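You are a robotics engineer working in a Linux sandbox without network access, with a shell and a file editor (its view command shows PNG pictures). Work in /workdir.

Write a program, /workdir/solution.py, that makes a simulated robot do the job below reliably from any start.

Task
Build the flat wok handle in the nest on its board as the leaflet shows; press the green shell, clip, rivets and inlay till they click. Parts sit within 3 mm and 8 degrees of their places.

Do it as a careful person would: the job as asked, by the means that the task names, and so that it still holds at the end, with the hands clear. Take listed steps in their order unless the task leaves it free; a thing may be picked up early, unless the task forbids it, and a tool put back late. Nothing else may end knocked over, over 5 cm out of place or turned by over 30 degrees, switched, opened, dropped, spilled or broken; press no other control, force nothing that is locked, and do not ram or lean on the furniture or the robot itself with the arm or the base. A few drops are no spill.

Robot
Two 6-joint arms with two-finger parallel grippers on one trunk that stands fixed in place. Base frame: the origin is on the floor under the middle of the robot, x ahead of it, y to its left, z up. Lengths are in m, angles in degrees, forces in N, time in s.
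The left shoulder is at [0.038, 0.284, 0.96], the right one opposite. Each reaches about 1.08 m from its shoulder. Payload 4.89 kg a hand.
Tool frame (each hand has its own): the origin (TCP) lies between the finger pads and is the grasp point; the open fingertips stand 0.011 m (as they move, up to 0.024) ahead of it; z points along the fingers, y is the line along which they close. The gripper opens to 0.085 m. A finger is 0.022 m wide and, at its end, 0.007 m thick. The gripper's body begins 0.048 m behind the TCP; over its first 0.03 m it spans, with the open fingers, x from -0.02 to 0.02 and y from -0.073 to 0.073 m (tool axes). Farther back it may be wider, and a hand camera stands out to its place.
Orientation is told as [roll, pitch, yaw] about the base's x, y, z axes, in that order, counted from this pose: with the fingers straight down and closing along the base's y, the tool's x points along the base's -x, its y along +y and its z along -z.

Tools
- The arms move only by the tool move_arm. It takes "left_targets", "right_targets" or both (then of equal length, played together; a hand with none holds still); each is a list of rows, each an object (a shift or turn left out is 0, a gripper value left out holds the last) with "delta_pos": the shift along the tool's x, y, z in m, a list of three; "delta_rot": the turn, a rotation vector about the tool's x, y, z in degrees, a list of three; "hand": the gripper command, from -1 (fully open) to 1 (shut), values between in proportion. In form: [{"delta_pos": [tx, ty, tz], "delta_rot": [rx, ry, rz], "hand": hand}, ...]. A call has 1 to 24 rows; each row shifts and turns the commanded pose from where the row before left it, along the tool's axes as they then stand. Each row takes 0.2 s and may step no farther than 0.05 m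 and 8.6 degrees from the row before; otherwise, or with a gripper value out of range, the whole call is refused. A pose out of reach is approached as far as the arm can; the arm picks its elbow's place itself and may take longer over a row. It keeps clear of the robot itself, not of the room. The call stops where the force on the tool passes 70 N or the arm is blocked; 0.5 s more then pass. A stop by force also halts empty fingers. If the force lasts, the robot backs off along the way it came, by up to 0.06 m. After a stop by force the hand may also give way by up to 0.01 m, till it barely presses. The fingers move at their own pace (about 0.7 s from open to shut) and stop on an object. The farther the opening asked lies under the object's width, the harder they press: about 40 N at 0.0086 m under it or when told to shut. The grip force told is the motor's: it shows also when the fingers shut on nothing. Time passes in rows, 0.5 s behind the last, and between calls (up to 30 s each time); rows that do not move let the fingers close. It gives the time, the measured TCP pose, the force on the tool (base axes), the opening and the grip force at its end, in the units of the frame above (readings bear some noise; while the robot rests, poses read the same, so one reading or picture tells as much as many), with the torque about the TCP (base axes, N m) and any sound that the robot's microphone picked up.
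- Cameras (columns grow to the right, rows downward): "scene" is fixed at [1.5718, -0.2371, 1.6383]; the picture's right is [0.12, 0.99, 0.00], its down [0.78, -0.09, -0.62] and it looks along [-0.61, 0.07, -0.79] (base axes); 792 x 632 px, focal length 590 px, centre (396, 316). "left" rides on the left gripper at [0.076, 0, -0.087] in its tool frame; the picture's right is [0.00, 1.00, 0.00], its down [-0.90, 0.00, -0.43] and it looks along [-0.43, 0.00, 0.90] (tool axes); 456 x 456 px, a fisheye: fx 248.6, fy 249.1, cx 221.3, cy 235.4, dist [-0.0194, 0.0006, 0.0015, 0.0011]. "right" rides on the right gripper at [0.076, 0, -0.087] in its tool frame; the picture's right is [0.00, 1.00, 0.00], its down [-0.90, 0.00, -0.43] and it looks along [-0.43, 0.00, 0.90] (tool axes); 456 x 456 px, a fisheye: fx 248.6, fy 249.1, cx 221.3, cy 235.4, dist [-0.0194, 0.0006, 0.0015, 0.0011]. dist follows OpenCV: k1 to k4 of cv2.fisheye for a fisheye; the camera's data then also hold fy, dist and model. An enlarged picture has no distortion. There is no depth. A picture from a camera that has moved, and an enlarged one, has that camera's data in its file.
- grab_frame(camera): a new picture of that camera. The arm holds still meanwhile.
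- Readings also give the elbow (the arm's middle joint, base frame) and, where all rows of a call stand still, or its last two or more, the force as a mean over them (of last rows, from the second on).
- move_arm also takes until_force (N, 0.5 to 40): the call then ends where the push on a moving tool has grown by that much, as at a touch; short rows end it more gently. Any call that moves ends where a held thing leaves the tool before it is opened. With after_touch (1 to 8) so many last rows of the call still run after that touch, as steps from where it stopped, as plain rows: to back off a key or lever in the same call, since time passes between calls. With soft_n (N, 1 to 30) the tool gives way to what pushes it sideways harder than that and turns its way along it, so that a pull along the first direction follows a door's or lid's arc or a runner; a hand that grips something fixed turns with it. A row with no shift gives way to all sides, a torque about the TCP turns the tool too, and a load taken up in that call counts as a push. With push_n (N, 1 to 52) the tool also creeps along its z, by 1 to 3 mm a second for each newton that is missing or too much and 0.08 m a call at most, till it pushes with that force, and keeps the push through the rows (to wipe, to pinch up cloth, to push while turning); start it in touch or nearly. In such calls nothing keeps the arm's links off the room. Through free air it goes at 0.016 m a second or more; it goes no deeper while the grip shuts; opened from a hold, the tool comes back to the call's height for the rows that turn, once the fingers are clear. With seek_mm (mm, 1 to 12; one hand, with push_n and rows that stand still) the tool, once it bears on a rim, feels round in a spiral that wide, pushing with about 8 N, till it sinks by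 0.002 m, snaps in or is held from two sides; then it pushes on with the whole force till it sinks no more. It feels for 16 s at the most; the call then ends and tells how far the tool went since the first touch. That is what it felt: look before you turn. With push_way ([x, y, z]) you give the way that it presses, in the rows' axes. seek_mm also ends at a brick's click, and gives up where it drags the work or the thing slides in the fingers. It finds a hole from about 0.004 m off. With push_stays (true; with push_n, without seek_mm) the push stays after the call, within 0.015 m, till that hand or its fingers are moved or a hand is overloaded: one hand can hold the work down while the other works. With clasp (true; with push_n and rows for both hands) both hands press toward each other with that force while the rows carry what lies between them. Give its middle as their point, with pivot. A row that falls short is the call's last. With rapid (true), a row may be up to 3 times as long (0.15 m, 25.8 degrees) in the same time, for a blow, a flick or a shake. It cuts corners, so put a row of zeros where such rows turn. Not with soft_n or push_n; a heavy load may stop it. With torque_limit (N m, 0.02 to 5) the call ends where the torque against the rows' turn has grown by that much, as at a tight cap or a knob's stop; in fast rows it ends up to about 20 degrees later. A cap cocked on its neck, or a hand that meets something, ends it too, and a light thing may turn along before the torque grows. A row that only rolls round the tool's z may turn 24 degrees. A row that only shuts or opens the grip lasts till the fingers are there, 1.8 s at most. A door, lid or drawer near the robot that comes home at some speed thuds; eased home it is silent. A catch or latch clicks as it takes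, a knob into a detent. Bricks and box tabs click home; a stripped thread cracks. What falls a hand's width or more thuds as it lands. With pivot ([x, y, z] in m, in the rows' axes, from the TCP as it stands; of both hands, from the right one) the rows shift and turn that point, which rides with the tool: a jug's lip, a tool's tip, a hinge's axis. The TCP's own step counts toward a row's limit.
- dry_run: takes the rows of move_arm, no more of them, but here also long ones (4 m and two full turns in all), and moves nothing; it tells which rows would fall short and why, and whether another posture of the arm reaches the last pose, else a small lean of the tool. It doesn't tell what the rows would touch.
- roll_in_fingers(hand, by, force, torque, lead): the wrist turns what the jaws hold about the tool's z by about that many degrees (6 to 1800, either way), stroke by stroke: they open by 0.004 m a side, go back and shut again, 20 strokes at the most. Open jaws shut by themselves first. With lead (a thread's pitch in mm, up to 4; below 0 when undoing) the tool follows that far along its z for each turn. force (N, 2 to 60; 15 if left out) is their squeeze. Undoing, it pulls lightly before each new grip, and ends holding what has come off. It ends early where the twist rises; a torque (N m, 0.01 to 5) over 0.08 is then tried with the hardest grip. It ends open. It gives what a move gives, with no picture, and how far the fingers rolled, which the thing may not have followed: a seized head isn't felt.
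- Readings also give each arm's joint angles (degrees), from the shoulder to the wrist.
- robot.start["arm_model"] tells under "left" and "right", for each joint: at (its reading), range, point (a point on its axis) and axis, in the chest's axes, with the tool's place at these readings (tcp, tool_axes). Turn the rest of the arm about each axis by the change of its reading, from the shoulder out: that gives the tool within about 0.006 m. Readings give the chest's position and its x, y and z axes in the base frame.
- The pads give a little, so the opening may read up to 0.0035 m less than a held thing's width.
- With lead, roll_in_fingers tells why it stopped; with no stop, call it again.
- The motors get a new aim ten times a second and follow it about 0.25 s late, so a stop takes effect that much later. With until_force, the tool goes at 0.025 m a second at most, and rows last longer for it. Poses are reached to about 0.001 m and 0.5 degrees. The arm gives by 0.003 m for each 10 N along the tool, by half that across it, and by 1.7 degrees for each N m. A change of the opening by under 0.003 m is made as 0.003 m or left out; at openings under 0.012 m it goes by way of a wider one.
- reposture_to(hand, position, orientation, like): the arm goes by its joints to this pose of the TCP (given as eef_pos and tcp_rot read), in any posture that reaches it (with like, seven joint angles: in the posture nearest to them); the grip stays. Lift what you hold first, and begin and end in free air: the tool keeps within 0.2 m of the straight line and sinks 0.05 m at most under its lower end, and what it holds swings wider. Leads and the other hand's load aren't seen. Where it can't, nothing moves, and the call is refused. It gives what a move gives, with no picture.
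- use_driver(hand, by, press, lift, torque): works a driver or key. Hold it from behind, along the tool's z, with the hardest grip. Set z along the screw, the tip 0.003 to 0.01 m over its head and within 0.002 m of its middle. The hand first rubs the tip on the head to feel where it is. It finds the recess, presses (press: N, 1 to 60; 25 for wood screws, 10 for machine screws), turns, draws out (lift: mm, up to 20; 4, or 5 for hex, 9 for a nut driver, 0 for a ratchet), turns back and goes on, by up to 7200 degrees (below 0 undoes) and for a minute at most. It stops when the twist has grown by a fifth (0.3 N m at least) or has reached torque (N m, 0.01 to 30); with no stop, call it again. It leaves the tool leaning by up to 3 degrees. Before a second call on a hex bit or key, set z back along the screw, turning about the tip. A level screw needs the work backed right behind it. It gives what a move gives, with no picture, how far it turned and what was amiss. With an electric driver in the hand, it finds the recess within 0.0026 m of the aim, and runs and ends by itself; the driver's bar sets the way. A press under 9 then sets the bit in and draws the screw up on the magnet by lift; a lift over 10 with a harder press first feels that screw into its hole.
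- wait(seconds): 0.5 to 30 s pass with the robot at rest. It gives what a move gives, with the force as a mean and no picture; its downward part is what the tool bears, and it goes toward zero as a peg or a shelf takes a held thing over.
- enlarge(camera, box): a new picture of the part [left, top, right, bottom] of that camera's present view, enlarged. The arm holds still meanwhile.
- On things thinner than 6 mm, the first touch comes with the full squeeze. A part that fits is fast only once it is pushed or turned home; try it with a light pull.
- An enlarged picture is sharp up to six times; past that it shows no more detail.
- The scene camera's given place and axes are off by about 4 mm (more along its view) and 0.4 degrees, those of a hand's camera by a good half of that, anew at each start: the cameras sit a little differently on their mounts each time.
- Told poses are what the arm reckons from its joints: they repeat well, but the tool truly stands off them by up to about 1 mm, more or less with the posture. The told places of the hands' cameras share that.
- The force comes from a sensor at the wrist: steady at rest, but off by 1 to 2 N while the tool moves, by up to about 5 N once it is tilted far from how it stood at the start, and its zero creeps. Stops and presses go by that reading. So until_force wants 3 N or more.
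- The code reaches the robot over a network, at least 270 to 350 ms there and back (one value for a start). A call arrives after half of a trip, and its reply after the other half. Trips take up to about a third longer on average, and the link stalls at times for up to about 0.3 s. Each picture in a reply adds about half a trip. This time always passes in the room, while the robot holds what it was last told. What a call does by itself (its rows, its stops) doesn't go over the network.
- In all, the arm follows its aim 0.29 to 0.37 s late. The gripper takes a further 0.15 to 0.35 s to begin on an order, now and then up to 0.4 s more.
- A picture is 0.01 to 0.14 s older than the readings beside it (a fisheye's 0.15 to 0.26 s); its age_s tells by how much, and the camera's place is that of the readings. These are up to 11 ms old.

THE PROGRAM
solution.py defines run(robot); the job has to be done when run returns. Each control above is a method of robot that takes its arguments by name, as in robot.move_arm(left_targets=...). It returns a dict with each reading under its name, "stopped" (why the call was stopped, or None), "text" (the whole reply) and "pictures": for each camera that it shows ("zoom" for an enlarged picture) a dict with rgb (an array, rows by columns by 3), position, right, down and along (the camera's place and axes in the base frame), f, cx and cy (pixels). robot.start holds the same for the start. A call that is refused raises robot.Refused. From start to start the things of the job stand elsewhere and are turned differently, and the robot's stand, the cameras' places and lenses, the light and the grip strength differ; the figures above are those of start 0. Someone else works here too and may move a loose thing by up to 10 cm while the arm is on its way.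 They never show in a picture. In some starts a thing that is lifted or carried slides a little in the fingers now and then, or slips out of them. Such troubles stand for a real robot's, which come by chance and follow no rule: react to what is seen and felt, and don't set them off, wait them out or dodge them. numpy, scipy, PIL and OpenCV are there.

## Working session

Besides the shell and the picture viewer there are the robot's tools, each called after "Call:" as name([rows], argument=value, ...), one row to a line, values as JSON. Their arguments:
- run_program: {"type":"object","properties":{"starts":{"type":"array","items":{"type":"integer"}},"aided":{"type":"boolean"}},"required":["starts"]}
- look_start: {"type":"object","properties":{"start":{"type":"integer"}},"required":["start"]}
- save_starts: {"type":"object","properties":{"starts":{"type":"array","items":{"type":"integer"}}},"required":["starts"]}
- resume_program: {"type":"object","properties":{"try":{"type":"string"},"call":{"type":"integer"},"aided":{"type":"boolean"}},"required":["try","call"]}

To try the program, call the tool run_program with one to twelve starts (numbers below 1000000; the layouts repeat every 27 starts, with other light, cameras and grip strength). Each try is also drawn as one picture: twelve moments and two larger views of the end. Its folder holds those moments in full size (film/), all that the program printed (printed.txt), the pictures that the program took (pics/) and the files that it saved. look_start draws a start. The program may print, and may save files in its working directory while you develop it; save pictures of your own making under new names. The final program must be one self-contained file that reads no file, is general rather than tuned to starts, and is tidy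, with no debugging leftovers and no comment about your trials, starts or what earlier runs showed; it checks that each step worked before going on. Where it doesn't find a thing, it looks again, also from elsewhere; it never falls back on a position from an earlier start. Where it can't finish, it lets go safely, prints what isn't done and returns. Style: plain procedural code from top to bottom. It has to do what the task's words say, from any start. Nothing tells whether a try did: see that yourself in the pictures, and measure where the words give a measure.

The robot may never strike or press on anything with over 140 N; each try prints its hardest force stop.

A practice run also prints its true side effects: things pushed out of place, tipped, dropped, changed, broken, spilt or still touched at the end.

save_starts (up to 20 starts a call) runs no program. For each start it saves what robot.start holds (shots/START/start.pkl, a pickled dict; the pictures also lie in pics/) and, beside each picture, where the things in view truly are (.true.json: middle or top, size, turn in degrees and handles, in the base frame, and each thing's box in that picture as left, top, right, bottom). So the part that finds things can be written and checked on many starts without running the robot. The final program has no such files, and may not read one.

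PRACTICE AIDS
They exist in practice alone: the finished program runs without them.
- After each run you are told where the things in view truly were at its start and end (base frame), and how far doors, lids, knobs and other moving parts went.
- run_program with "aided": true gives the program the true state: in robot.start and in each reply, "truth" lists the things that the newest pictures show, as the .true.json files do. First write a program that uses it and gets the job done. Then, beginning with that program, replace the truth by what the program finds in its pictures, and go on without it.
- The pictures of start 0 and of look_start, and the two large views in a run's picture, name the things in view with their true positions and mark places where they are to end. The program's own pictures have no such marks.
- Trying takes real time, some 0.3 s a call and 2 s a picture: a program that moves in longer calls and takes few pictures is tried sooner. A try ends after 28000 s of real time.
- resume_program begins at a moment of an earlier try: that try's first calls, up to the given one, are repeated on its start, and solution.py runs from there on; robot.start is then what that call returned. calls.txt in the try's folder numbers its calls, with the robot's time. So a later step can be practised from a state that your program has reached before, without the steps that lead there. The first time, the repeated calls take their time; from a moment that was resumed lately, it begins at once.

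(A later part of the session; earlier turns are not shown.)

Call:
run_program(starts=[28,29,31,32,33,34,35,37])

```text
start 28: the program ran to its end; ended at 475 s after 238 calls; force stops 0; side effects: none; picture: runs/013_start28/film.png
truly, at the start (base frame, m): bracket tang middle [0.706, 0.171, 0.772], turned -20.0 degrees; white heat block middle [0.6, 0.202, 0.762], turned 1.0 degrees; balance block middle [0.805, 0.1, 0.766], turned -39.0 degrees; brass hole liner middle [0.943, 0.0, 0.769], turned 104.0 degrees; green upper shell middle [0.931, -0.088, 0.767], turned 130.0 degrees; steel neck clip middle [0.754, 0.071, 0.764], turned 107.0 degrees; black push rivet middle [0.704, 0.042, 0.765], turned -23.0 degrees; black push rivet middle [0.548, 0.09, 0.765], turned 82.0 degrees; red grip inlay middle [0.608, 0.085, 0.771], turned -45.0 degrees; wok handle middle [0.708, 0.482, 0.759], turned -39.0 degrees; speckled wok middle [0.911, 0.343, 0.794], turned -29.0 degrees; ring-handled wok middle [0.671, 0.693, 0.825], turned -23.0 degrees; speckled riveted wok middle [0.687, 0.683, 0.806], turned -21.0 degrees; screwdriver middle [0.894, 0.367, 0.773], turned 51.0 degrees; black lower shell middle [0.838, -0.11, 0.766], turned -45.0 degrees
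truly, at the end (base frame, m): bracket tang middle [0.794, -0.065, 0.776], turned -45.0 degrees; white heat block middle [0.803, -0.074, 0.772], turned -45.0 degrees; balance block middle [0.843, -0.115, 0.77], turned -45.0 degrees; brass hole liner middle [0.885, -0.157, 0.773], turned 44.0 degrees; green upper shell middle [0.932, -0.089, 0.767], turned 130.0 degrees; steel neck clip middle [0.755, 0.071, 0.764], turned 121.0 degrees; black push rivet middle [0.705, 0.046, 0.765], turned 58.0 degrees; black push rivet middle [0.552, 0.09, 0.765], turned 1.0 degrees; red grip inlay middle [0.608, 0.085, 0.771], turned -45.0 degrees; wok handle middle [0.708, 0.482, 0.759], turned -39.0 degrees
truly, parts that move: tie rod end cap slides from 0 (shut) to 80 (open) mm: -0 at the start, -0 to -0 on the way, -0 at the end
irm green True 0.49 (176.3 35.0 7.7) tilt 0
[ 324 1504  75 v58] plan green 1 (0.3, 0) right cost 2.5 w 36+7.0/7.0 lean 15>15 grip (-1.9 0.0 27.8)
[ 333 1517  75 v59]   creep left 0.0 F (0.6 -0.5 1.3) gap 50.5
[ 336 1526  75 v59]   picked gap 36.1 seen 0.68 off (0.3 0.9 -0.0)
green: no free way for the right hand
[ 341 1541  76 v59]   creep left 0.0 F (1.1 -0.2 3.4) gap 36.1
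[ 348 1559  77 v61] confirm green True 0.49 (176.5 35.2 7.7) tilt 0
[ 348 1559  78 v61] plan green 1 (0.3, 0) right cost 2.5 w 36+7.0/7.0 lean 15>15 grip (-1.9 0.0 27.8)
[ 358 1572  78 v62]   creep left 0.0 F (0.8 -0.2 1.8) gap 50.5
[ 361 1582  78 v62]   picked gap 36.1 seen 0.69 off (-0.2 0.1 -0.0)
green: no free way for the right hand
[ 367 1594  79 v62]   creep left 0.0 F (-0.1 -0.3 1.5) gap 36.1
[ 374 1615  81 v64] confirm green True 0.48 (176.9 35.2 7.7) tilt 0
[ 374 1616  81 v64] plan green 1 (0.3, 0) right cost 2.5 w 36+7.0/7.0 lean 15>15 grip (-1.9 0.0 27.8)
[ 384 1629  81 v65]   creep left 0.0 F (0.3 0.3 2.2) gap 50.5
[ 387 1639  81 v65]   picked gap 36.1 seen 0.69 off (0.2 1.0 0.0)
green: no free way for the right hand
[ 392 1655  82 v65]   creep left 0.0 F (0.0 -0.3 2.3) gap 36.1
[ 400 1674  84 v67] confirm green True 0.50 (176.9 36.1 7.7) tilt 0
[ 400 1674  84 v67] plan green 1 (0.3, 0) right cost 8.9 w 36+7.0/7.0 lean 15>15 grip (31.9 0.0 36.8)
[ 408 1688  85 v68]   creep left 0.0 F (0.2 0.0 0.6) gap 50.5
[ 412 1700  85 v68]   picked gap 36.1 seen 0.68 off (-0.1 0.1 -0.0)
green: no free way for the right hand
[ 418 1711  85 v68]   creep left 0.0 F (1.2 -0.2 1.4) gap 36.1
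[ 425 1733  87 v70] confirm green True 0.50 (176.9 36.5 7.7) tilt 0
[ 425 1733  87 v70] plan green 1 (0.3, 0) right cost 8.9 w 36+7.0/7.0 lean 15>15 grip (31.9 0.0 36.8)
[ 434 1749  87 v71]   creep left 0.0 F (0.4 -0.4 2.0) gap 50.2
[ 437 1758  87 v71]   picked gap 36.1 seen 0.70 off (0.2 -0.3 0.0)
green: no free way for the right hand
[ 442 1769  88 v71]   creep left 0.0 F (0.8 -0.4 1.1) gap 36.1
[ 449 1785  89 v73] confirm green True 0.49 (177.1 36.0 7.7) tilt 0
[ 449 1786  90 v73] plan green 1 (0.3, 0) right cost 8.9 w 36+7.0/7.0 lean 15>15 grip (31.9 0.0 36.8)
[ 458 1797  90 v74]   creep left 0.0 F (0.7 -0.7 1.8) gap 50.5
[ 461 1805  90 v74]   picked gap 36.1 seen 0.70 off (0.0 -0.3 -0.0)
green: no free way for the right hand
[ 466 1816  91 v74]   creep left 0.0 F (0.6 0.4 1.4) gap 36.1
the green could not be fitted. Not done: green, clip, rivet 1, rivet 2, inlay.
[ 475 1828  91 v74] end done 4 rss 347

start 29: the program ran to its end; ended at 778 s after 379 calls; force stops 0; side effects: none; picture: runs/013_start29/film.png
truly, at the start (base frame, m): bracket tang middle [0.817, -0.022, 0.772], turned 84.0 degrees; white heat block middle [0.61, 0.125, 0.765], turned 176.0 degrees; balance block middle [0.612, -0.06, 0.762], turned -37.0 degrees; brass hole liner middle [0.634, 0.029, 0.769], turned 91.0 degrees; green upper shell middle [0.926, -0.119, 0.767], turned -48.0 degrees; steel neck clip middle [0.687, 0.113, 0.764], turned -126.0 degrees; black push rivet middle [0.884, -0.141, 0.765], turned 170.0 degrees; black push rivet middle [0.603, 0.202, 0.755], turned 176.0 degrees; red grip inlay middle [0.573, 0.049, 0.771], turned -45.0 degrees; speckled wok middle [0.876, 0.308, 0.794], turned -29.0 degrees; screwdriver middle [0.859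, 0.332, 0.773], turned 51.0 degrees; wok handle middle [0.673, 0.447, 0.759], turned -39.0 degrees; handle parts board middle [0.746, -0.025, 0.759], turned -45.0 degrees; black lower shell middle [0.803, -0.145, 0.766], turned -45.0 degrees; patterned rag middle [0.957, 0.147, 0.752], its own corners [[0.919, 0.09, 0.755], [0.898, 0.12, 0.753], [0.992, 0.202, 0.753], [1.014, 0.172, 0.755]], 41% lying open
truly, at the end (base frame, m): bracket tang middle [0.759, -0.1, 0.776], turned -46.0 degrees; white heat block middle [0.768, -0.108, 0.772], turned 134.0 degrees; balance block middle [0.809, -0.149, 0.77], turned -45.0 degrees; brass hole liner middle [0.85, -0.192, 0.773], turned -42.0 degrees; green upper shell middle [0.804, -0.145, 0.776], turned -46.0 degrees; steel neck clip middle [0.75, -0.09, 0.774], turned 134.0 degrees; black push rivet middle [0.777, -0.118, 0.782], turned 164.0 degrees; black push rivet middle [0.759, -0.099, 0.782], turned 36.0 degrees; red grip inlay middle [0.813, -0.154, 0.786], turned -46.0 degrees; wok handle middle [0.673, 0.447, 0.759], turned -39.0 degrees; ring-handled wok middle [0.636, 0.658, 0.825], turned -23.0 degrees; speckled riveted wok middle [0.651, 0.648, 0.806], turned -21.0 degrees
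truly, parts that move: tie rod end cap slides from 0 (shut) to 80 (open) mm: -0 at the start, -0 to -0 on the way, -0 at the end
4.5 lean 19>75 grip (-8.8 0.0 25.1)
[ 672 2226 167 v106]   creep left 0.0 F (-0.4 -0.6 0.1) gap 25.5
[ 674 2231 167 v106]   picked gap 11.5 seen 0.70 off (0.1 -0.2 0.0)
[ 678 2241 168 v107]   load (4.9 5.2) moved (-0.4 -0.0 -0.0) (-0.0 -0.9 0.0) 
[ 678 2241 168 v107]   handle 0.62 (0.0 -0.1) 0.02
[ 681 2246 168 v108]   load (4.8 5.2) moved (-0.5 -0.0 -0.0) (-0.0 -1.0 -0.0) 
[ 681 2246 169 v108]   handle 0.67 (-0.2 -0.2) -0.25
[ 686 2260 169 v108]     > {'until_force': 7} stopped in row 12 (right hand): touch; the commanded pose no [] F (1.3 5.4 3.2)
[ 686 2260 169 v108]   creep left 2.4 F (1.3 5.4 3.2) gap 11.2
[ 696 2280 170 v110]   handle 0.71 (-0.4 0.3) 0.16
[ 696 2280 170 v110] confirm rivet 2 True 0.48 misfit (0.6 1.6 1.3)(0.6 0.2 1.6)
[ 705 2297 170 v110]     > {'until_force': 4} stopped in row 10 (right hand): touch; the commanded pose no [] F (0.1 -0.2 1.6)
[ 705 2297 170 v110]   creep left 2.8 F (0.1 -0.2 1.6) gap 0.0
[ 708 2307 170 v110]     > {'push_n': 24} None ['heard: snap'] F (-7.0 -2.5 25.6)
[ 709 2310 170 v110] press rivet 2 True
[ 713 2320 172 v112]   handle 0.64 (-0.1 0.1) -0.08
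[ 713 2320 172 v112] confirm rivet 2 True 0.50 misfit (0.7 0.5 2.7)(0.6 -0.2 0.5)
[ 713 2320 172 v112] DONE rivet 2
[ 720 2333 174 v114] confirm inlay True 0.73 (-174.7 -69.1 11.6) tilt 0
[ 720 2333 174 v114] plan inlay 2 (0.3, 0) right cost 2.4 w 24+7.0/7.0 lean 0>0 grip (-0.0 0.0 24.9)
[ 733 2349 174 v115]   creep left 0.0 F (0.5 0.1 -0.1) gap 38.0
[ 736 2357 174 v115]   picked gap 22.7 seen 0.74 off (0.3 -0.6 0.0)
[ 740 2364 175 v116]   load (7.6 7.6) moved (-0.2 -0.0 -0.0) (-0.0 -1.2 0.1) 
[ 740 2364 175 v116]   handle 0.85 (0.3 -0.1) 0.12
[ 742 2369 175 v117]   load (7.9 8.1) moved (-0.2 -0.0 -0.1) (0.0 -1.2 -0.0) 
[ 742 2369 175 v117]   handle 0.77 (0.8 0.0) 0.04
[ 746 2382 175 v117]   creep left 0.0 F (-1.0 0.6 4.6) gap 24.0
[ 755 2398 176 v119]   handle 0.65 (-0.5 0.2) 0.02
[ 755 2399 177 v119] confirm inlay True 0.75 misfit (0.3 1.8 0.3)(0.3 0.1 1.8)
[ 764 2410 177 v119]     > {'until_force': 4} stopped in row 10 (right hand): touch; the commanded pose no [] F (0.1 -0.3 1.9)
[ 764 2410 177 v119]   creep left 2.2 F (0.1 -0.3 1.9) gap 0.0
[ 767 2419 177 v119]     > {'push_n': 24} None ['heard: snap'] F (-6.0 -1.5 22.6)
[ 768 2424 177 v119] press inlay True
[ 773 2436 178 v121]   handle 0.68 (-0.1 0.0) 0.04
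[ 773 2436 179 v121] confirm inlay True 0.75 misfit (0.2 0.7 0.2)(0.0 -0.2 0.7)
[ 773 2436 179 v121] DONE inlay
[ 778 2442 179 v121] end done 9 rss 367

start 31: the program ran to its end; ended at 847 s after 442 calls; force stops 0; side effects: none; picture: runs/013_start31/film.png
truly, at the start (base frame, m): bracket tang middle [0.75, 0.064, 0.772], turned -45.0 degrees; white heat block middle [0.626, -0.049, 0.765], turned 72.0 degrees; balance block middle [0.92, -0.025, 0.763], turned 3.0 degrees; brass hole liner middle [0.737, 0.135, 0.769], turned -86.0 degrees; green upper shell middle [0.877, -0.07, 0.767], turned -45.0 degrees; steel neck clip middle [0.588, 0.099, 0.764], turned 78.0 degrees; black push rivet middle [0.702, 0.104, 0.765], turned -142.0 degrees; black push rivet middle [0.499, 0.165, 0.755], turned -94.0 degrees; red grip inlay middle [0.573, 0.05, 0.771], turned -45.0 degrees; wok handle middle [0.673, 0.447, 0.759], turned -39.0 degrees; speckled wok middle [0.876, 0.308, 0.794], turned -29.0 degrees; black lower shell middle [0.803, -0.145, 0.766], turned -45.0 degrees; screwdriver middle [0.858, 0.332, 0.773], turned 51.0 degrees; handle parts board middle [0.746, -0.024, 0.759], turned -45.0 degrees
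truly, at the end (base frame, m): bracket tang middle [0.759, -0.099, 0.776], turned -46.0 degrees; white heat block middle [0.768, -0.108, 0.772], turned -46.0 degrees; brass hole liner middle [0.85, -0.192, 0.773], turned -167.0 degrees; green upper shell middle [0.803, -0.145, 0.776], turned -46.0 degrees; steel neck clip middle [0.75, -0.09, 0.774], turned 134.0 degrees; black push rivet middle [0.759, -0.099, 0.782], turned 88.0 degrees; black push rivet middle [0.777, -0.117, 0.782], turned 158.0 degrees; red grip inlay middle [0.573, 0.05, 0.771], turned -45.0 degrees; wok handle middle [0.673, 0.447, 0.759], turned -39.0 degrees; ring-handled wok middle [0.635, 0.658, 0.825], turned -23.0 degrees; speckled riveted wok middle [0.651, 0.648, 0.806], turned -21.0 degrees
truly, parts that move: tie rod end cap slides from 0 (shut) to 80 (open) mm: -0 at the start, -0 to -0 on the way, -0 at the end
    > {'until_force': 4} stopped in row 10 (right hand): touch; the commanded pose no [] F (0.5 -0.3 1.7)
[ 694 2190 124 v149]   creep left 3.1 F (0.5 -0.3 1.7) gap 0.0
[ 697 2200 124 v149]     > {'push_n': 24} None ['heard: snap'] F (-6.2 -2.9 24.6)
[ 698 2204 124 v149] press rivet 2 True
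[ 703 2212 126 v151]   handle 0.58 (-0.3 0.3) -0.14
[ 703 2213 126 v151] confirm rivet 2 True 0.54 misfit (0.8 0.1 2.7)(0.8 -0.0 0.1)
[ 703 2213 126 v151] DONE rivet 2
[ 710 2227 127 v153] confirm inlay True 0.72 (-174.4 -70.6 11.3) tilt 0
[ 710 2228 127 v153] plan inlay 2 (0.3, 0) right cost 2.4 w 24+7.0/7.0 lean 0>0 grip (-0.0 0.0 24.9)
[ 723 2243 128 v154]   creep left 0.0 F (1.0 -0.3 1.0) gap 38.1
inlay: the fingers did not get hold of it
[ 733 2263 129 v156] confirm inlay True 0.71 (-174.5 -70.8 11.3) tilt 0
[ 733 2264 130 v156] plan inlay 2 (0.3, 0) right cost 2.4 w 24+7.0/7.0 lean 0>0 grip (-0.0 0.0 24.9)
[ 742 2276 130 v157]   creep left 0.0 F (0.4 -0.7 1.0) gap 38.1
inlay: the fingers did not get hold of it
[ 752 2297 132 v159] confirm inlay True 0.71 (-174.2 -70.3 11.4) tilt 0
[ 752 2297 132 v159] plan inlay 2 (0.3, 0) right cost 2.4 w 24+7.0/7.0 lean 0>0 grip (-0.0 0.0 24.9)
[ 761 2310 132 v160]   creep left 0.0 F (0.4 -0.5 0.9) gap 38.1
inlay: the fingers did not get hold of it
[ 772 2330 134 v162] confirm inlay True 0.71 (-174.2 -70.0 11.3) tilt 0
[ 772 2331 134 v162] plan inlay 2 (0.3, 0) right cost 2.4 w 24+7.0/7.0 lean 0>0 grip (-0.0 0.0 24.9)
[ 780 2341 134 v163]   creep left 0.0 F (0.7 -0.7 0.8) gap 37.5
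inlay: the fingers did not get hold of it
[ 791 2362 135 v165] confirm inlay True 0.71 (-174.1 -70.4 11.4) tilt 0
[ 791 2362 136 v165] plan inlay 2 (0.3, 0) right cost 2.4 w 24+7.0/7.0 lean 0>0 grip (-0.0 0.0 24.9)
[ 799 2372 136 v166]   creep left 0.0 F (0.9 -0.4 0.3) gap 37.5
inlay: the fingers did not get hold of it
[ 809 2391 137 v168] confirm inlay True 0.71 (-174.2 -70.2 11.3) tilt 0
[ 809 2391 137 v168] plan inlay 2 (0.3, 0) right cost 2.4 w 24+7.0/7.0 lean 0>0 grip (-0.0 0.0 24.9)
[ 818 2403 137 v169]   creep left 0.0 F (0.8 -0.8 0.8) gap 37.5
inlay: the fingers did not get hold of it
[ 828 2422 139 v171] confirm inlay True 0.71 (-174.2 -70.2 11.3) tilt 0
[ 828 2422 139 v171] plan inlay 2 (0.3, 0) right cost 2.4 w 24+7.0/7.0 lean 0>0 grip (-0.0 0.0 24.9)
[ 837 2432 140 v172]   creep left 0.0 F (0.7 -0.7 0.8) gap 37.5
inlay: the fingers did not get hold of it
the inlay could not be fitted. Not done: inlay.
[ 847 2450 140 v172] end done 8 rss 381

start 32: the program ran to its end; ended at 508 s after 227 calls; force stops 0; side effects: fh upper was dropped, not set down; picture: runs/013_start32/film.png
truly, at the start (base frame, m): bracket tang middle [0.72, -0.001, 0.772], turned 31.0 degrees; white heat block middle [0.559, 0.019, 0.761], turned -113.0 degrees; balance block middle [0.617, 0.063, 0.765], turned 162.0 degrees; brass hole liner middle [0.907, -0.075, 0.769], turned -46.0 degrees; green upper shell middle [0.993, -0.209, 0.767], turned 125.0 degrees; steel neck clip middle [0.834, -0.079, 0.764], turned -77.0 degrees; black push rivet middle [0.896, -0.045, 0.765], turned 46.0 degrees; black push rivet middle [0.737, -0.142, 0.765], turned 82.0 degrees; red grip inlay middle [0.643, -0.021, 0.771], turned -45.0 degrees; wok handle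 middle [0.744, 0.376, 0.759], turned -39.0 degrees; speckled wok middle [0.947, 0.237, 0.794], turned -29.0 degrees; ring-handled wok middle [0.706, 0.587, 0.825], turned -23.0 degrees; speckled riveted wok middle [0.722, 0.577, 0.806], turned -21.0 degrees; screwdriver middle [0.929, 0.261, 0.773], turned 51.0 degrees; black lower shell middle [0.873, -0.216, 0.766], turned -45.0 degrees; handle parts board middle [0.817, -0.095, 0.759], turned -45.0 degrees
truly, at the end (base frame, m): bracket tang middle [0.83, -0.171, 0.776], turned -45.0 degrees; white heat block middle [0.838, -0.18, 0.772], turned -45.0 degrees; balance block middle [0.879, -0.221, 0.77], turned 135.0 degrees; brass hole liner middle [0.921, -0.263, 0.773], turned -122.0 degrees; green upper shell middle [0.999, -0.205, 0.767], turned 130.0 degrees; steel neck clip middle [0.834, -0.079, 0.764], turned -78.0 degrees; black push rivet middle [0.893, -0.042, 0.765], turned 127.0 degrees; black push rivet middle [0.733, -0.142, 0.765], turned 163.0 degrees; red grip inlay middle [0.643, -0.021, 0.771], turned -45.0 degrees
truly, parts that move: tie rod end cap slides from 0 (shut) to 80 (open) mm: -0 at the start, -0 to -0 on the way, -0 at the end
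r the right hand
[ 382 1619  82 v61]   creep left 0.0 F (-0.2 0.0 -0.1) gap 35.8
[ 384 1623  82 v61]     > {} None ['heard: thud'] F (-0.4 0.1 0.4)
[ 392 1639  84 v63] confirm green True 0.59 (205.7 53.1 7.9) tilt 0
[ 392 1639  84 v63] plan green 1 (0.3, 0) None
[ 392 1640  85 v63] plan green 24 (1, 0) right cost 5.6 w 36+7.0/7.0 lean 45>45 grip (-8.1 0.0 26.9)
[ 403 1657  85 v64]   creep left 0.0 F (0.1 0.0 0.1) gap 50.6
[ 406 1666  85 v64]   picked gap 35.8 seen 0.69 off (-0.3 -0.3 0.0)
green: no free way for the right hand
[ 412 1685  86 v64]   creep left 0.0 F (-0.3 0.3 -0.4) gap 35.8
[ 414 1688  86 v64]     > {} None ['heard: thud'] F (-0.2 0.2 -0.2)
[ 422 1702  88 v66] confirm green True 0.57 (204.9 50.9 7.8) tilt 0
[ 422 1703  88 v66] plan green 1 (0.3, 0) None
[ 422 1704  89 v66] plan green 24 (1, 0) right cost 4.0 w 36+7.0/7.0 lean 30>30 grip (5.1 0.0 28.1)
[ 435 1726  89 v67]   creep left 0.0 F (0.1 0.3 0.0) gap 50.6
[ 438 1736  89 v67]   picked gap 35.8 seen 0.55 off (0.6 -0.9 0.0)
green: no free way for the right hand
[ 441 1745  90 v67]     > {'until_force': 4} stopped in row 3 (right hand): touch; the commanded pose now [] F (-0.3 0.3 1.2)
[ 441 1745  90 v67]   creep left 26.6 F (-0.3 0.3 1.2) gap 35.8
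[ 452 1769  92 v69] confirm green True 0.56 (205.9 51.0 7.8) tilt 0
[ 452 1770  92 v69] plan green 1 (0.3, 0) None
[ 452 1770  93 v69] plan green 24 (1, 0) right cost 4.1 w 36+7.0/7.0 lean 30>30 grip (5.1 0.0 28.1)
[ 464 1786  93 v70]   creep left 0.0 F (0.1 0.2 0.1) gap 50.6
[ 467 1794  93 v70]   picked gap 35.8 seen 0.54 off (0.1 -0.3 0.0)
green: no free way for the right hand
[ 470 1802  94 v70]     > {'until_force': 4} stopped in row 3 (right hand): touch; the commanded pose now [] F (-0.1 0.2 0.8)
[ 470 1802  94 v70]   creep left 26.9 F (-0.1 0.2 0.8) gap 35.8
[ 480 1820  96 v72] confirm green True 0.55 (206.2 51.2 7.8) tilt 0
[ 480 1821  96 v72] plan green 1 (0.3, 0) None
[ 480 1821  97 v72] plan green 24 (1, 0) right cost 4.1 w 36+7.0/7.0 lean 30>30 grip (5.1 0.0 28.1)
[ 492 1838  97 v73]   creep left 0.0 F (0.0 0.4 0.4) gap 50.6
[ 496 1846  97 v73]   picked gap 35.8 seen 0.51 off (0.5 -0.7 0.0)
green: no free way for the right hand
[ 498 1855  98 v73]     > {'until_force': 4} stopped in row 3 (right hand): touch; the commanded pose now [] F (-0.4 -0.3 0.9)
[ 498 1855  98 v73]   creep left 27.0 F (-0.4 -0.3 0.9) gap 35.8
the green could not be fitted. Not done: green, clip, rivet 1, rivet 2, inlay.
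[ 507 1868  98 v73] end done 4 rss 368

start 33: the program ran to its end; ended at 720 s after 348 calls; force stops 0; side effects: none; picture: runs/013_start33/film.png
truly, at the start (base frame, m): bracket tang middle [0.789, 0.092, 0.772], turned 53.0 degrees; white heat block middle [0.485, 0.143, 0.761], turned -72.0 degrees; balance block middle [0.701, -0.047, 0.766], turned 117.0 degrees; brass hole liner middle [0.705, 0.19, 0.769], turned 27.0 degrees; green upper shell middle [0.877, 0.0, 0.767], turned -45.0 degrees; steel neck clip middle [0.626, 0.246, 0.764], turned 39.0 degrees; black push rivet middle [0.672, 0.247, 0.765], turned -14.0 degrees; black push rivet middle [0.873, 0.062, 0.765], turned 78.0 degrees; red grip inlay middle [0.573, 0.12, 0.771], turned -45.0 degrees; black lower shell middle [0.803, -0.074, 0.766], turned -45.0 degrees; handle parts board middle [0.746, 0.046, 0.759], turned -45.0 degrees
truly, at the end (base frame, m): bracket tang middle [0.759, -0.029, 0.776], turned -44.0 degrees; white heat block middle [0.768, -0.038, 0.772], turned -44.0 degrees; balance block middle [0.81, -0.079, 0.77], turned -45.0 degrees; brass hole liner middle [0.851, -0.121, 0.773], turned -81.0 degrees; green upper shell middle [0.804, -0.074, 0.776], turned -45.0 degrees; steel neck clip middle [0.749, -0.02, 0.774], turned -45.0 degrees; black push rivet middle [0.758, -0.029, 0.782], turned -127.0 degrees; black push rivet middle [0.777, -0.048, 0.782], turned -18.0 degrees; red grip inlay middle [0.813, -0.083, 0.786], turned 135.0 degrees; wok handle middle [0.673, 0.518, 0.759], turned -39.0 degrees; ring-handled wok middle [0.636, 0.729, 0.825], turned -23.0 degrees
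truly, parts that move: tie rod end cap slides from 0 (shut) to 80 (open) mm: -0 at the start, -0 to -0 on the way, -0 at the end
597 1970 118 v96] confirm rivet 2 True 0.63 (-11.4 6.1 6.3) tilt 94
[ 597 1973 120 v96] plan rivet 2 24 (3, 0) right cost 7.9 w 12+7.0/3.2 lean 14>80 grip (10.9 0.0 24.8)
[ 608 1985 121 v97]   creep left 0.0 F (-1.6 0.0 -0.5) gap 26.0
[ 612 1991 121 v97]   picked gap 11.2 seen 0.64 off (0.3 -0.1 -0.0)
[ 618 2005 121 v98]   load (3.8 3.9) moved (-0.3 -0.0 -0.0) (0.0 0.2 -0.0) 
[ 618 2005 121 v98]   handle 0.60 (-0.0 0.4) -0.08
[ 620 2011 122 v99]   load (3.1 3.2) moved (-0.4 -0.0 -0.0) (0.0 0.3 -0.0) 
[ 620 2011 122 v99]   handle 0.38 (-0.0 -0.5) -0.02
[ 626 2022 122 v99]   creep left 0.0 F (0.6 3.4 3.3) gap 11.2
[ 636 2045 123 v101]   handle 0.64 (0.9 -0.9) 0.50
[ 636 2045 124 v101] confirm rivet 2 True 0.46 misfit (0.6 1.3 1.3)(0.6 -0.2 1.3)
[ 647 2063 124 v101]     > {'until_force': 4} stopped in row 10 (right hand): touch; the commanded pose no [] F (-0.6 0.1 0.8)
[ 647 2063 124 v101]   creep left 3.0 F (-0.6 0.1 0.8) gap 0.0
[ 650 2075 124 v101]     > {'push_n': 24} None ['heard: snap'] F (-1.8 0.4 19.3)
[ 651 2079 124 v101] press rivet 2 True
[ 655 2088 126 v103]   handle 0.57 (-0.5 0.4) -0.07
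[ 655 2088 126 v103] confirm rivet 2 True 0.50 misfit (0.6 0.4 3.0)(0.6 -0.2 0.4)
[ 655 2088 126 v103] DONE rivet 2
[ 663 2100 127 v105] confirm inlay True 0.71 (-173.7 -69.0 11.4) tilt 0
[ 663 2101 128 v105] plan inlay 2 (0.3, 0) right cost 2.4 w 24+7.0/7.0 lean 0>0 grip (-0.0 0.0 24.9)
[ 674 2116 128 v106]   creep left 0.0 F (-0.8 0.2 0.2) gap 38.1
[ 678 2124 128 v106]   picked gap 23.1 seen 0.70 off (-0.6 0.3 0.0)
[ 684 2140 129 v107]   load (7.4 7.5) moved (0.3 -0.0 -0.0) (0.0 -0.5 -0.1) 
[ 684 2140 129 v107]   handle 0.74 (0.5 -0.0) 0.06
[ 686 2146 129 v108]   load (7.5 7.8) moved (0.3 -0.0 -0.0) (0.1 -0.6 -0.2) 
[ 686 2146 129 v108]   handle 0.76 (0.2 0.0) 0.04
[ 689 2153 129 v108]   creep left 0.0 F (-0.9 -0.5 3.4) gap 24.0
[ 697 2169 131 v110]   handle 0.59 (-0.8 -0.3) 0.04
[ 697 2169 131 v110] confirm inlay True 0.70 misfit (0.2 1.5 0.1)(0.1 0.1 1.5)
[ 706 2181 131 v110]     > {'until_force': 4} stopped in row 10 (right hand): touch; the commanded pose no [] F (-0.8 0.0 0.9)
[ 706 2181 131 v110]   creep left 2.3 F (-0.8 0.0 0.9) gap 0.0
[ 708 2192 131 v110]     > {'push_n': 24} None ['heard: snap'] F (-6.6 -2.4 24.3)
[ 709 2196 131 v110] press inlay True
[ 715 2206 133 v112]   handle 0.67 (0.2 0.7) -0.04
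[ 715 2206 134 v112] confirm inlay True 0.72 misfit (0.1 0.2 0.1)(0.1 0.1 0.2)
[ 715 2206 134 v112] DONE inlay
[ 720 2213 134 v112] end done 9 rss 385

start 34: the program ran to its end; ended at 637 s after 297 calls; force stops 0; side effects: none; picture: runs/013_start34/film.png
truly, at the start (base frame, m): bracket tang middle [0.79, 0.008, 0.772], turned -56.0 degrees; white heat block middle [0.72, 0.201, 0.765], turned -59.0 degrees; balance block middle [0.654, 0.181, 0.762], turned -135.0 degrees; brass hole liner middle [0.871, -0.06, 0.769], turned -17.0 degrees; green upper shell middle [0.948, -0.07, 0.767], turned -45.0 degrees; steel neck clip middle [0.884, 0.043, 0.764], turned 8.0 degrees; black push rivet middle [0.762, -0.036, 0.765], turned 125.0 degrees; black push rivet middle [0.689, 0.064, 0.765], turned 88.0 degrees; red grip inlay middle [0.643, 0.05, 0.771], turned -45.0 degrees; wok handle middle [0.744, 0.447, 0.759], turned -39.0 degrees; black lower shell middle [0.873, -0.145, 0.766], turned -45.0 degrees; ring-handled wok middle [0.706, 0.658, 0.825], turned -23.0 degrees; speckled wok middle [0.947, 0.308, 0.794], turned -29.0 degrees; speckled riveted wok middle [0.722, 0.648, 0.806], turned -21.0 degrees; screwdriver middle [0.929, 0.332, 0.773], turned 51.0 degrees; handle parts board middle [0.817, -0.024, 0.759], turned -45.0 degrees
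truly, at the end (base frame, m): bracket tang middle [0.829, -0.099, 0.776], turned -45.0 degrees; white heat block middle [0.838, -0.108, 0.772], turned 135.0 degrees; balance block middle [0.879, -0.149, 0.77], turned 134.0 degrees; brass hole liner middle [0.92, -0.191, 0.773], turned -93.0 degrees; green upper shell middle [0.873, -0.144, 0.776], turned -46.0 degrees; steel neck clip middle [0.82, -0.089, 0.774], turned 135.0 degrees; black push rivet middle [0.763, -0.036, 0.765], turned 125.0 degrees; black push rivet middle [1.064, -0.087, 0.756], turned 115.0 degrees; red grip inlay middle [0.643, 0.049, 0.771], turned -45.0 degrees
truly, parts that move: tie rod end cap slides from 0 (shut) to 80 (open) mm: -0 at the start, -0 to -0 on the way, -0 at the end
)
[ 586 2031 129 v103]     > {} None ['hardest press of base, trunk or arm so far: 68 N'] F (0.2 -0.1 0.7)
[ 590 2037 129 v104]     > {} None ['hardest press of base, trunk or arm so far: 68 N'] F (0.3 0.2 0.7)
[ 590 2040 130 v105] confirm rivet 1 True 0.49 (219.6 130.5 -3.6) tilt 67
[ 590 2040 130 v105] plan rivet 1 24 (3, 0) None
[ 590 2041 132 v105] plan rivet 1 48 (1, 0) None
[ 590 2043 133 v105] plan rivet 1 144 (1, 0) None
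[ 590 2043 134 v105] plan rivet 1 24 (3, 3.7) None
[ 590 2045 135 v105] plan rivet 1 48 (1, 3.7) None
[ 590 2046 137 v105] plan rivet 1 144 (1, 3.7) None
rivet 1: there is no way to grip it
[ 599 2055 137 v105]     > {} None ['hardest press of base, trunk or arm so far: 68 N'] F (0.5 0.1 0.8)
[ 602 2057 137 v105]     > {} None ['hardest press of base, trunk or arm so far: 68 N'] F (-0.4 -0.3 1.1)
[ 605 2062 137 v106]     > {} None ['hardest press of base, trunk or arm so far: 68 N'] F (0.5 0.7 0.6)
[ 605 2064 138 v107] confirm rivet 1 True 0.49 (219.9 130.3 -3.7) tilt 67
[ 605 2065 138 v107] plan rivet 1 24 (3, 0) None
[ 605 2066 140 v107] plan rivet 1 48 (1, 0) None
[ 605 2068 141 v107] plan rivet 1 144 (1, 0) None
[ 605 2068 142 v107] plan rivet 1 24 (3, 3.7) None
[ 605 2070 143 v107] plan rivet 1 48 (1, 3.7) None
[ 605 2071 145 v107] plan rivet 1 144 (1, 3.7) None
rivet 1: there is no way to grip it
[ 614 2079 145 v107]     > {} None ['hardest press of base, trunk or arm so far: 68 N'] F (0.4 0.2 1.0)
[ 617 2084 145 v107]     > {} None ['hardest press of base, trunk or arm so far: 68 N'] F (-0.3 -0.7 1.1)
[ 620 2089 145 v108]     > {} None ['hardest press of base, trunk or arm so far: 68 N'] F (0.3 -0.3 0.9)
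[ 620 2092 146 v109] confirm rivet 1 True 0.48 (219.8 130.5 -3.7) tilt 67
[ 620 2092 147 v109] plan rivet 1 24 (3, 0) None
[ 620 2094 148 v109] plan rivet 1 48 (1, 0) None
[ 620 2095 150 v109] plan rivet 1 144 (1, 0) None
[ 620 2096 150 v109] plan rivet 1 24 (3, 3.7) None
[ 620 2097 152 v109] plan rivet 1 48 (1, 3.7) None
[ 620 2099 154 v109] plan rivet 1 144 (1, 3.7) None
rivet 1: there is no way to grip it
[ 630 2110 154 v109]     > {} None ['hardest press of base, trunk or arm so far: 68 N'] F (-0.1 -0.3 1.1)
the rivet 1 could not be fitted. Not done: rivet 1, rivet 2, inlay.
[ 632 2111 154 v109]     > {} None ['hardest press of base, trunk or arm so far: 68 N'] F (0.2 -0.3 1.3)
[ 637 2118 154 v109]     > {} None ['hardest press of base, trunk or arm so far: 68 N'] F (0.1 0.7 -0.2)
[ 637 2118 154 v109] end done 6 rss 393

start 35: the program ran to its end; ended at 663 s after 326 calls; force stops 0; side effects: none; picture: runs/013_start35/film.png
truly, at the start (base frame, m): bracket tang middle [0.715, 0.074, 0.772], turned 139.0 degrees; white heat block middle [0.677, -0.103, 0.765], turned -2.0 degrees; balance block middle [0.643, 0.054, 0.766], turned -120.0 degrees; brass hole liner middle [0.784, -0.039, 0.769], turned 70.0 degrees; green upper shell middle [0.877, -0.071, 0.767], turned -45.0 degrees; steel neck clip middle [0.902, -0.168, 0.764], turned 55.0 degrees; black push rivet middle [0.506, 0.115, 0.755], turned 116.0 degrees; black push rivet middle [0.683, 0.037, 0.765], turned 146.0 degrees; red grip inlay middle [0.573, 0.049, 0.771], turned -45.0 degrees; black lower shell middle [0.803, -0.145, 0.766], turned -45.0 degrees; wok handle middle [0.673, 0.447, 0.759], turned -39.0 degrees; handle parts board middle [0.746, -0.025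, 0.759], turned -45.0 degrees; speckled wok middle [0.876, 0.308, 0.794], turned -29.0 degrees; ring-handled wok middle [0.636, 0.658, 0.825], turned -23.0 degrees; screwdriver middle [0.859, 0.332, 0.773], turned 51.0 degrees; flat handle leaflet middle [1.101, -0.372, 0.883], turned -42.0 degrees
truly, at the end (base frame, m): bracket tang middle [0.759, -0.1, 0.776], turned -46.0 degrees; white heat block middle [0.767, -0.108, 0.772], turned -46.0 degrees; balance block middle [0.808, -0.149, 0.77], turned 135.0 degrees; brass hole liner middle [0.85, -0.192, 0.773], turned -11.0 degrees; green upper shell middle [0.803, -0.145, 0.776], turned -45.0 degrees; steel neck clip middle [0.749, -0.09, 0.774], turned -45.0 degrees; black push rivet middle [0.758, -0.099, 0.782], turned -36.0 degrees; black push rivet middle [0.777, -0.118, 0.782], turned -114.0 degrees; red grip inlay middle [0.813, -0.154, 0.786], turned 135.0 degrees; wok handle middle [0.673, 0.447, 0.759], turned -39.0 degrees; ring-handled wok middle [0.636, 0.658, 0.825], turned -23.0 degrees; speckled riveted wok middle [0.651, 0.648, 0.806], turned -21.0 degrees
truly, parts that move: tie rod end cap slides from 0 (shut) to 80 (open) mm: -0 at the start, -0 to -0 on the way, -0 at the end
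1
[ 537 1894  93 v90] confirm rivet 2 True 0.67 (-86.3 -3.9 6.5) tilt 94
[ 537 1897  95 v90] plan rivet 2 24 (3, 0) right cost 8.1 w 12+7.0/4.5 lean 19>75 grip (-8.8 0.0 25.1)
[ 550 1911  96 v91]   creep left 0.0 F (0.2 1.1 0.0) gap 26.0
[ 554 1914  96 v91]   picked gap 11.6 seen 0.69 off (0.6 -0.7 0.0)
[ 558 1922  96 v92]   load (5.1 5.2) moved (-0.3 -0.0 -0.0) (-0.0 -0.8 -0.0) 
[ 558 1922  96 v92]   handle 0.61 (-0.4 -0.5) 0.04
[ 560 1926  96 v93]   load (4.8 4.8) moved (-0.4 -0.0 -0.0) (-0.0 -0.9 -0.0) 
[ 560 1926  96 v93]   handle 0.63 (0.3 -0.1) -0.32
[ 564 1936  97 v93]   creep left 0.0 F (1.3 -1.5 7.6) gap 11.6
[ 574 1959  97 v95]   handle 0.69 (-0.2 0.3) 0.09
[ 574 1959  98 v95] confirm rivet 2 True 0.49 misfit (0.4 2.1 1.4)(0.3 -0.2 2.1)
[ 583 1976  98 v95]     > {'until_force': 4} stopped in row 10 (right hand): touch; the commanded pose no [] F (0.1 0.4 1.5)
[ 583 1976  98 v95]   creep left 2.7 F (0.1 0.4 1.5) gap 0.0
[ 586 1987  98 v95]     > {'push_n': 24} None ['heard: snap'] F (-5.7 -2.2 24.2)
[ 587 1991  98 v95] press rivet 2 True
[ 592 2001  99 v97]   handle 0.67 (-0.7 0.6) -0.08
[ 592 2002  99 v97] confirm rivet 2 True 0.51 misfit (0.6 0.2 2.6)(0.6 -0.2 0.2)
[ 592 2002  99 v97] DONE rivet 2
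[ 600 2016 101 v99] confirm inlay True 0.73 (-174.5 -69.1 11.4) tilt 0
[ 600 2017 101 v99] plan inlay 2 (0.3, 0) right cost 2.4 w 24+7.0/7.0 lean 0>0 grip (-0.0 0.0 24.9)
[ 613 2032 101 v100]   creep left 0.0 F (0.7 -0.2 -0.2) gap 38.0
[ 617 2040 101 v100]   picked gap 22.7 seen 0.68 off (-0.8 0.1 0.0)
[ 623 2053 102 v101]   load (7.5 7.6) moved (-0.5 -0.0 -0.1) (-0.0 -1.2 0.1) 
[ 623 2054 102 v101]   handle 0.82 (1.1 -0.7) 0.13
[ 626 2061 103 v102]   load (7.8 8.0) moved (-0.5 -0.0 -0.1) (0.0 -1.2 -0.0) 
[ 626 2061 103 v102]   handle 0.68 (0.1 0.0) -0.04
[ 630 2071 103 v102]   creep left 0.0 F (0.7 -0.2 4.3) gap 24.1
[ 639 2088 105 v104]   handle 0.65 (-0.7 -0.1) -0.03
[ 639 2089 105 v104] confirm inlay True 0.75 misfit (0.4 1.7 0.5)(-0.2 -0.4 1.7)
[ 648 2101 105 v104]     > {'until_force': 4} stopped in row 10 (right hand): touch; the commanded pose no [] F (0.2 0.5 1.3)
[ 648 2101 105 v104]   creep left 2.7 F (0.2 0.5 1.3) gap 0.0
[ 651 2111 105 v104]     > {'push_n': 24} None ['heard: snap'] F (-3.7 -1.5 25.1)
[ 652 2115 105 v104] press inlay True
[ 657 2128 106 v106]   handle 0.71 (-0.0 0.2) -0.05
[ 657 2129 107 v106] confirm inlay True 0.75 misfit (0.2 0.7 0.5)(0.1 -0.1 0.7)
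[ 657 2129 107 v106] DONE inlay
[ 662 2136 107 v106] end done 9 rss 350

start 37: the program ran to its end; ended at 1057 s after 573 calls; force stops 0; side effects: none; picture: runs/013_start37/film.png
truly, at the start (base frame, m): bracket tang middle [0.643, -0.007, 0.772], turned -57.0 degrees; white heat block middle [0.688, 0.162, 0.765], turned -134.0 degrees; balance block middle [0.64, 0.221, 0.766], turned 34.0 degrees; brass hole liner middle [0.585, 0.031, 0.76], turned -165.0 degrees; green upper shell middle [0.825, 0.054, 0.767], turned -28.0 degrees; steel neck clip middle [0.541, 0.185, 0.764], turned 110.0 degrees; black push rivet middle [0.683, 0.241, 0.765], turned 113.0 degrees; black push rivet middle [0.709, 0.019, 0.765], turned -104.0 degrees; red grip inlay middle [0.573, 0.12, 0.771], turned -45.0 degrees; wok handle middle [0.673, 0.518, 0.759], turned -39.0 degrees; speckled wok middle [0.876, 0.378, 0.794], turned -29.0 degrees; black lower shell middle [0.803, -0.074, 0.766], turned -45.0 degrees; handle parts board middle [0.746, 0.046, 0.759], turned -45.0 degrees; screwdriver middle [0.859, 0.403, 0.773], turned 51.0 degrees
truly, at the end (base frame, m): bracket tang middle [0.76, -0.028, 0.776], turned -46.0 degrees; white heat block middle [0.769, -0.037, 0.772], turned 135.0 degrees; balance block middle [0.809, -0.078, 0.77], turned -46.0 degrees; brass hole liner middle [0.85, -0.121, 0.773], turned 104.0 degrees; green upper shell middle [0.804, -0.074, 0.776], turned -46.0 degrees; steel neck clip middle [0.75, -0.019, 0.774], turned -46.0 degrees; black push rivet middle [0.759, -0.028, 0.782], turned -77.0 degrees; black push rivet middle [0.735, 0.051, 0.764], turned -115.0 degrees; red grip inlay middle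 [0.573, 0.121, 0.771], turned -45.0 degrees; wok handle middle [0.673, 0.518, 0.759], turned -39.0 degrees
truly, parts that move: tie rod end cap slides from 0 (shut) to 80 (open) mm: -0 at the start, -0 to -0 on the way, -0 at the end
p 25.7
[ 994 2756 162 v171]   picked gap 11.5 seen 0.63 off (-0.4 0.1 -0.0)
[ 999 2765 162 v172]   load (4.3 4.7) moved (0.5 -0.1 -0.0) (0.0 0.3 -0.0) 
[ 999 2766 162 v172]   handle 0.30 (-0.2 -1.6) -0.15
[1001 2770 162 v173]   load (3.1 3.5) moved (0.4 -0.1 0.0) (0.0 0.0 -0.0) 
[1001 2770 163 v173]   handle 0.36 (0.1 0.6) 0.04
[1006 2777 163 v173]     > {'until_force': 7} stopped in row 8 (right hand): touch; the commanded pose now [] F (-2.3 2.6 1.8)
[1006 2777 163 v173]   creep left 8.8 F (-2.3 2.6 1.8) gap 11.5
[1008 2786 163 v174]   load (3.1 3.6) moved (0.4 -0.1 0.0) (0.0 0.0 -0.0) 
[1008 2786 163 v174]   handle 0.39 (0.1 0.3) -0.01
[1010 2791 163 v175]   load (3.4 3.2) moved (0.5 -0.1 0.0) (0.0 0.9 -0.0) 
[1010 2791 163 v175]   handle 0.36 (0.2 0.3) 0.03
[1012 2796 164 v176]   load (3.6 4.1) moved (0.5 -0.1 -0.0) (0.0 0.1 -0.0) 
[1012 2796 164 v176]   handle 0.39 (0.2 -0.1) 0.03
[1016 2806 164 v176]     > {'until_force': 7} stopped in row 7 (right hand): touch; the commanded pose now [] F (-2.3 2.4 1.5)
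[1016 2806 164 v176]   creep left 9.0 F (-2.3 2.4 1.5) gap 11.5
[1019 2814 164 v177]   load (3.3 3.4) moved (0.5 -0.1 0.0) (0.0 1.0 -0.0) 
[1019 2814 164 v177]   handle 0.40 (-0.1 0.1) 0.00
[1021 2819 164 v178]   load (3.5 3.7) moved (0.4 -0.1 -0.0) (0.0 -0.0 -0.0) 
[1021 2819 165 v178]   handle 0.40 (0.1 -0.6) 0.00
[1023 2824 165 v179]   load (3.0 3.3) moved (0.4 -0.0 0.0) (0.0 -0.0 -0.0) 
[1023 2824 165 v179]   handle 0.38 (0.1 0.4) 0.01
[1026 2831 165 v179]     > {'until_force': 7} stopped in row 9 (right hand): touch; the commanded pose now [] F (-1.6 2.5 1.8)
[1026 2831 165 v179]   creep left 9.2 F (-1.6 2.5 1.8) gap 11.5
[1029 2839 165 v180]   load (2.9 3.2) moved (0.5 -0.1 0.0) (0.0 -0.0 -0.0) 
[1029 2839 165 v180]   handle 0.39 (-0.1 0.2) -0.00
[1032 2847 165 v180]     > {'until_force': 7} stopped in row 9 (right hand): touch; the commanded pose now [] F (-2.1 2.5 1.9)
[1032 2847 165 v180]   creep left 9.2 F (-2.1 2.5 1.9) gap 11.5
[1035 2856 166 v181]   load (3.1 3.4) moved (0.5 -0.1 0.0) (0.0 -0.0 -0.0) 
[1035 2856 166 v181]   handle 0.38 (-0.0 0.0) 0.01
[1038 2864 166 v181]     > {'until_force': 7} stopped in row 9 (right hand): touch; the commanded pose now [] F (-1.9 2.8 1.3)
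[1038 2864 166 v181]   creep left 8.8 F (-1.9 2.8 1.3) gap 11.5
rivet 2: it does not go into its place
[1048 2881 166 v181]   creep left 0.0 F (-0.1 1.3 1.9) gap 11.5
the rivet 2 could not be fitted. Not done: rivet 2, inlay.
[1056 2892 166 v181] end done 7 rss 390
```

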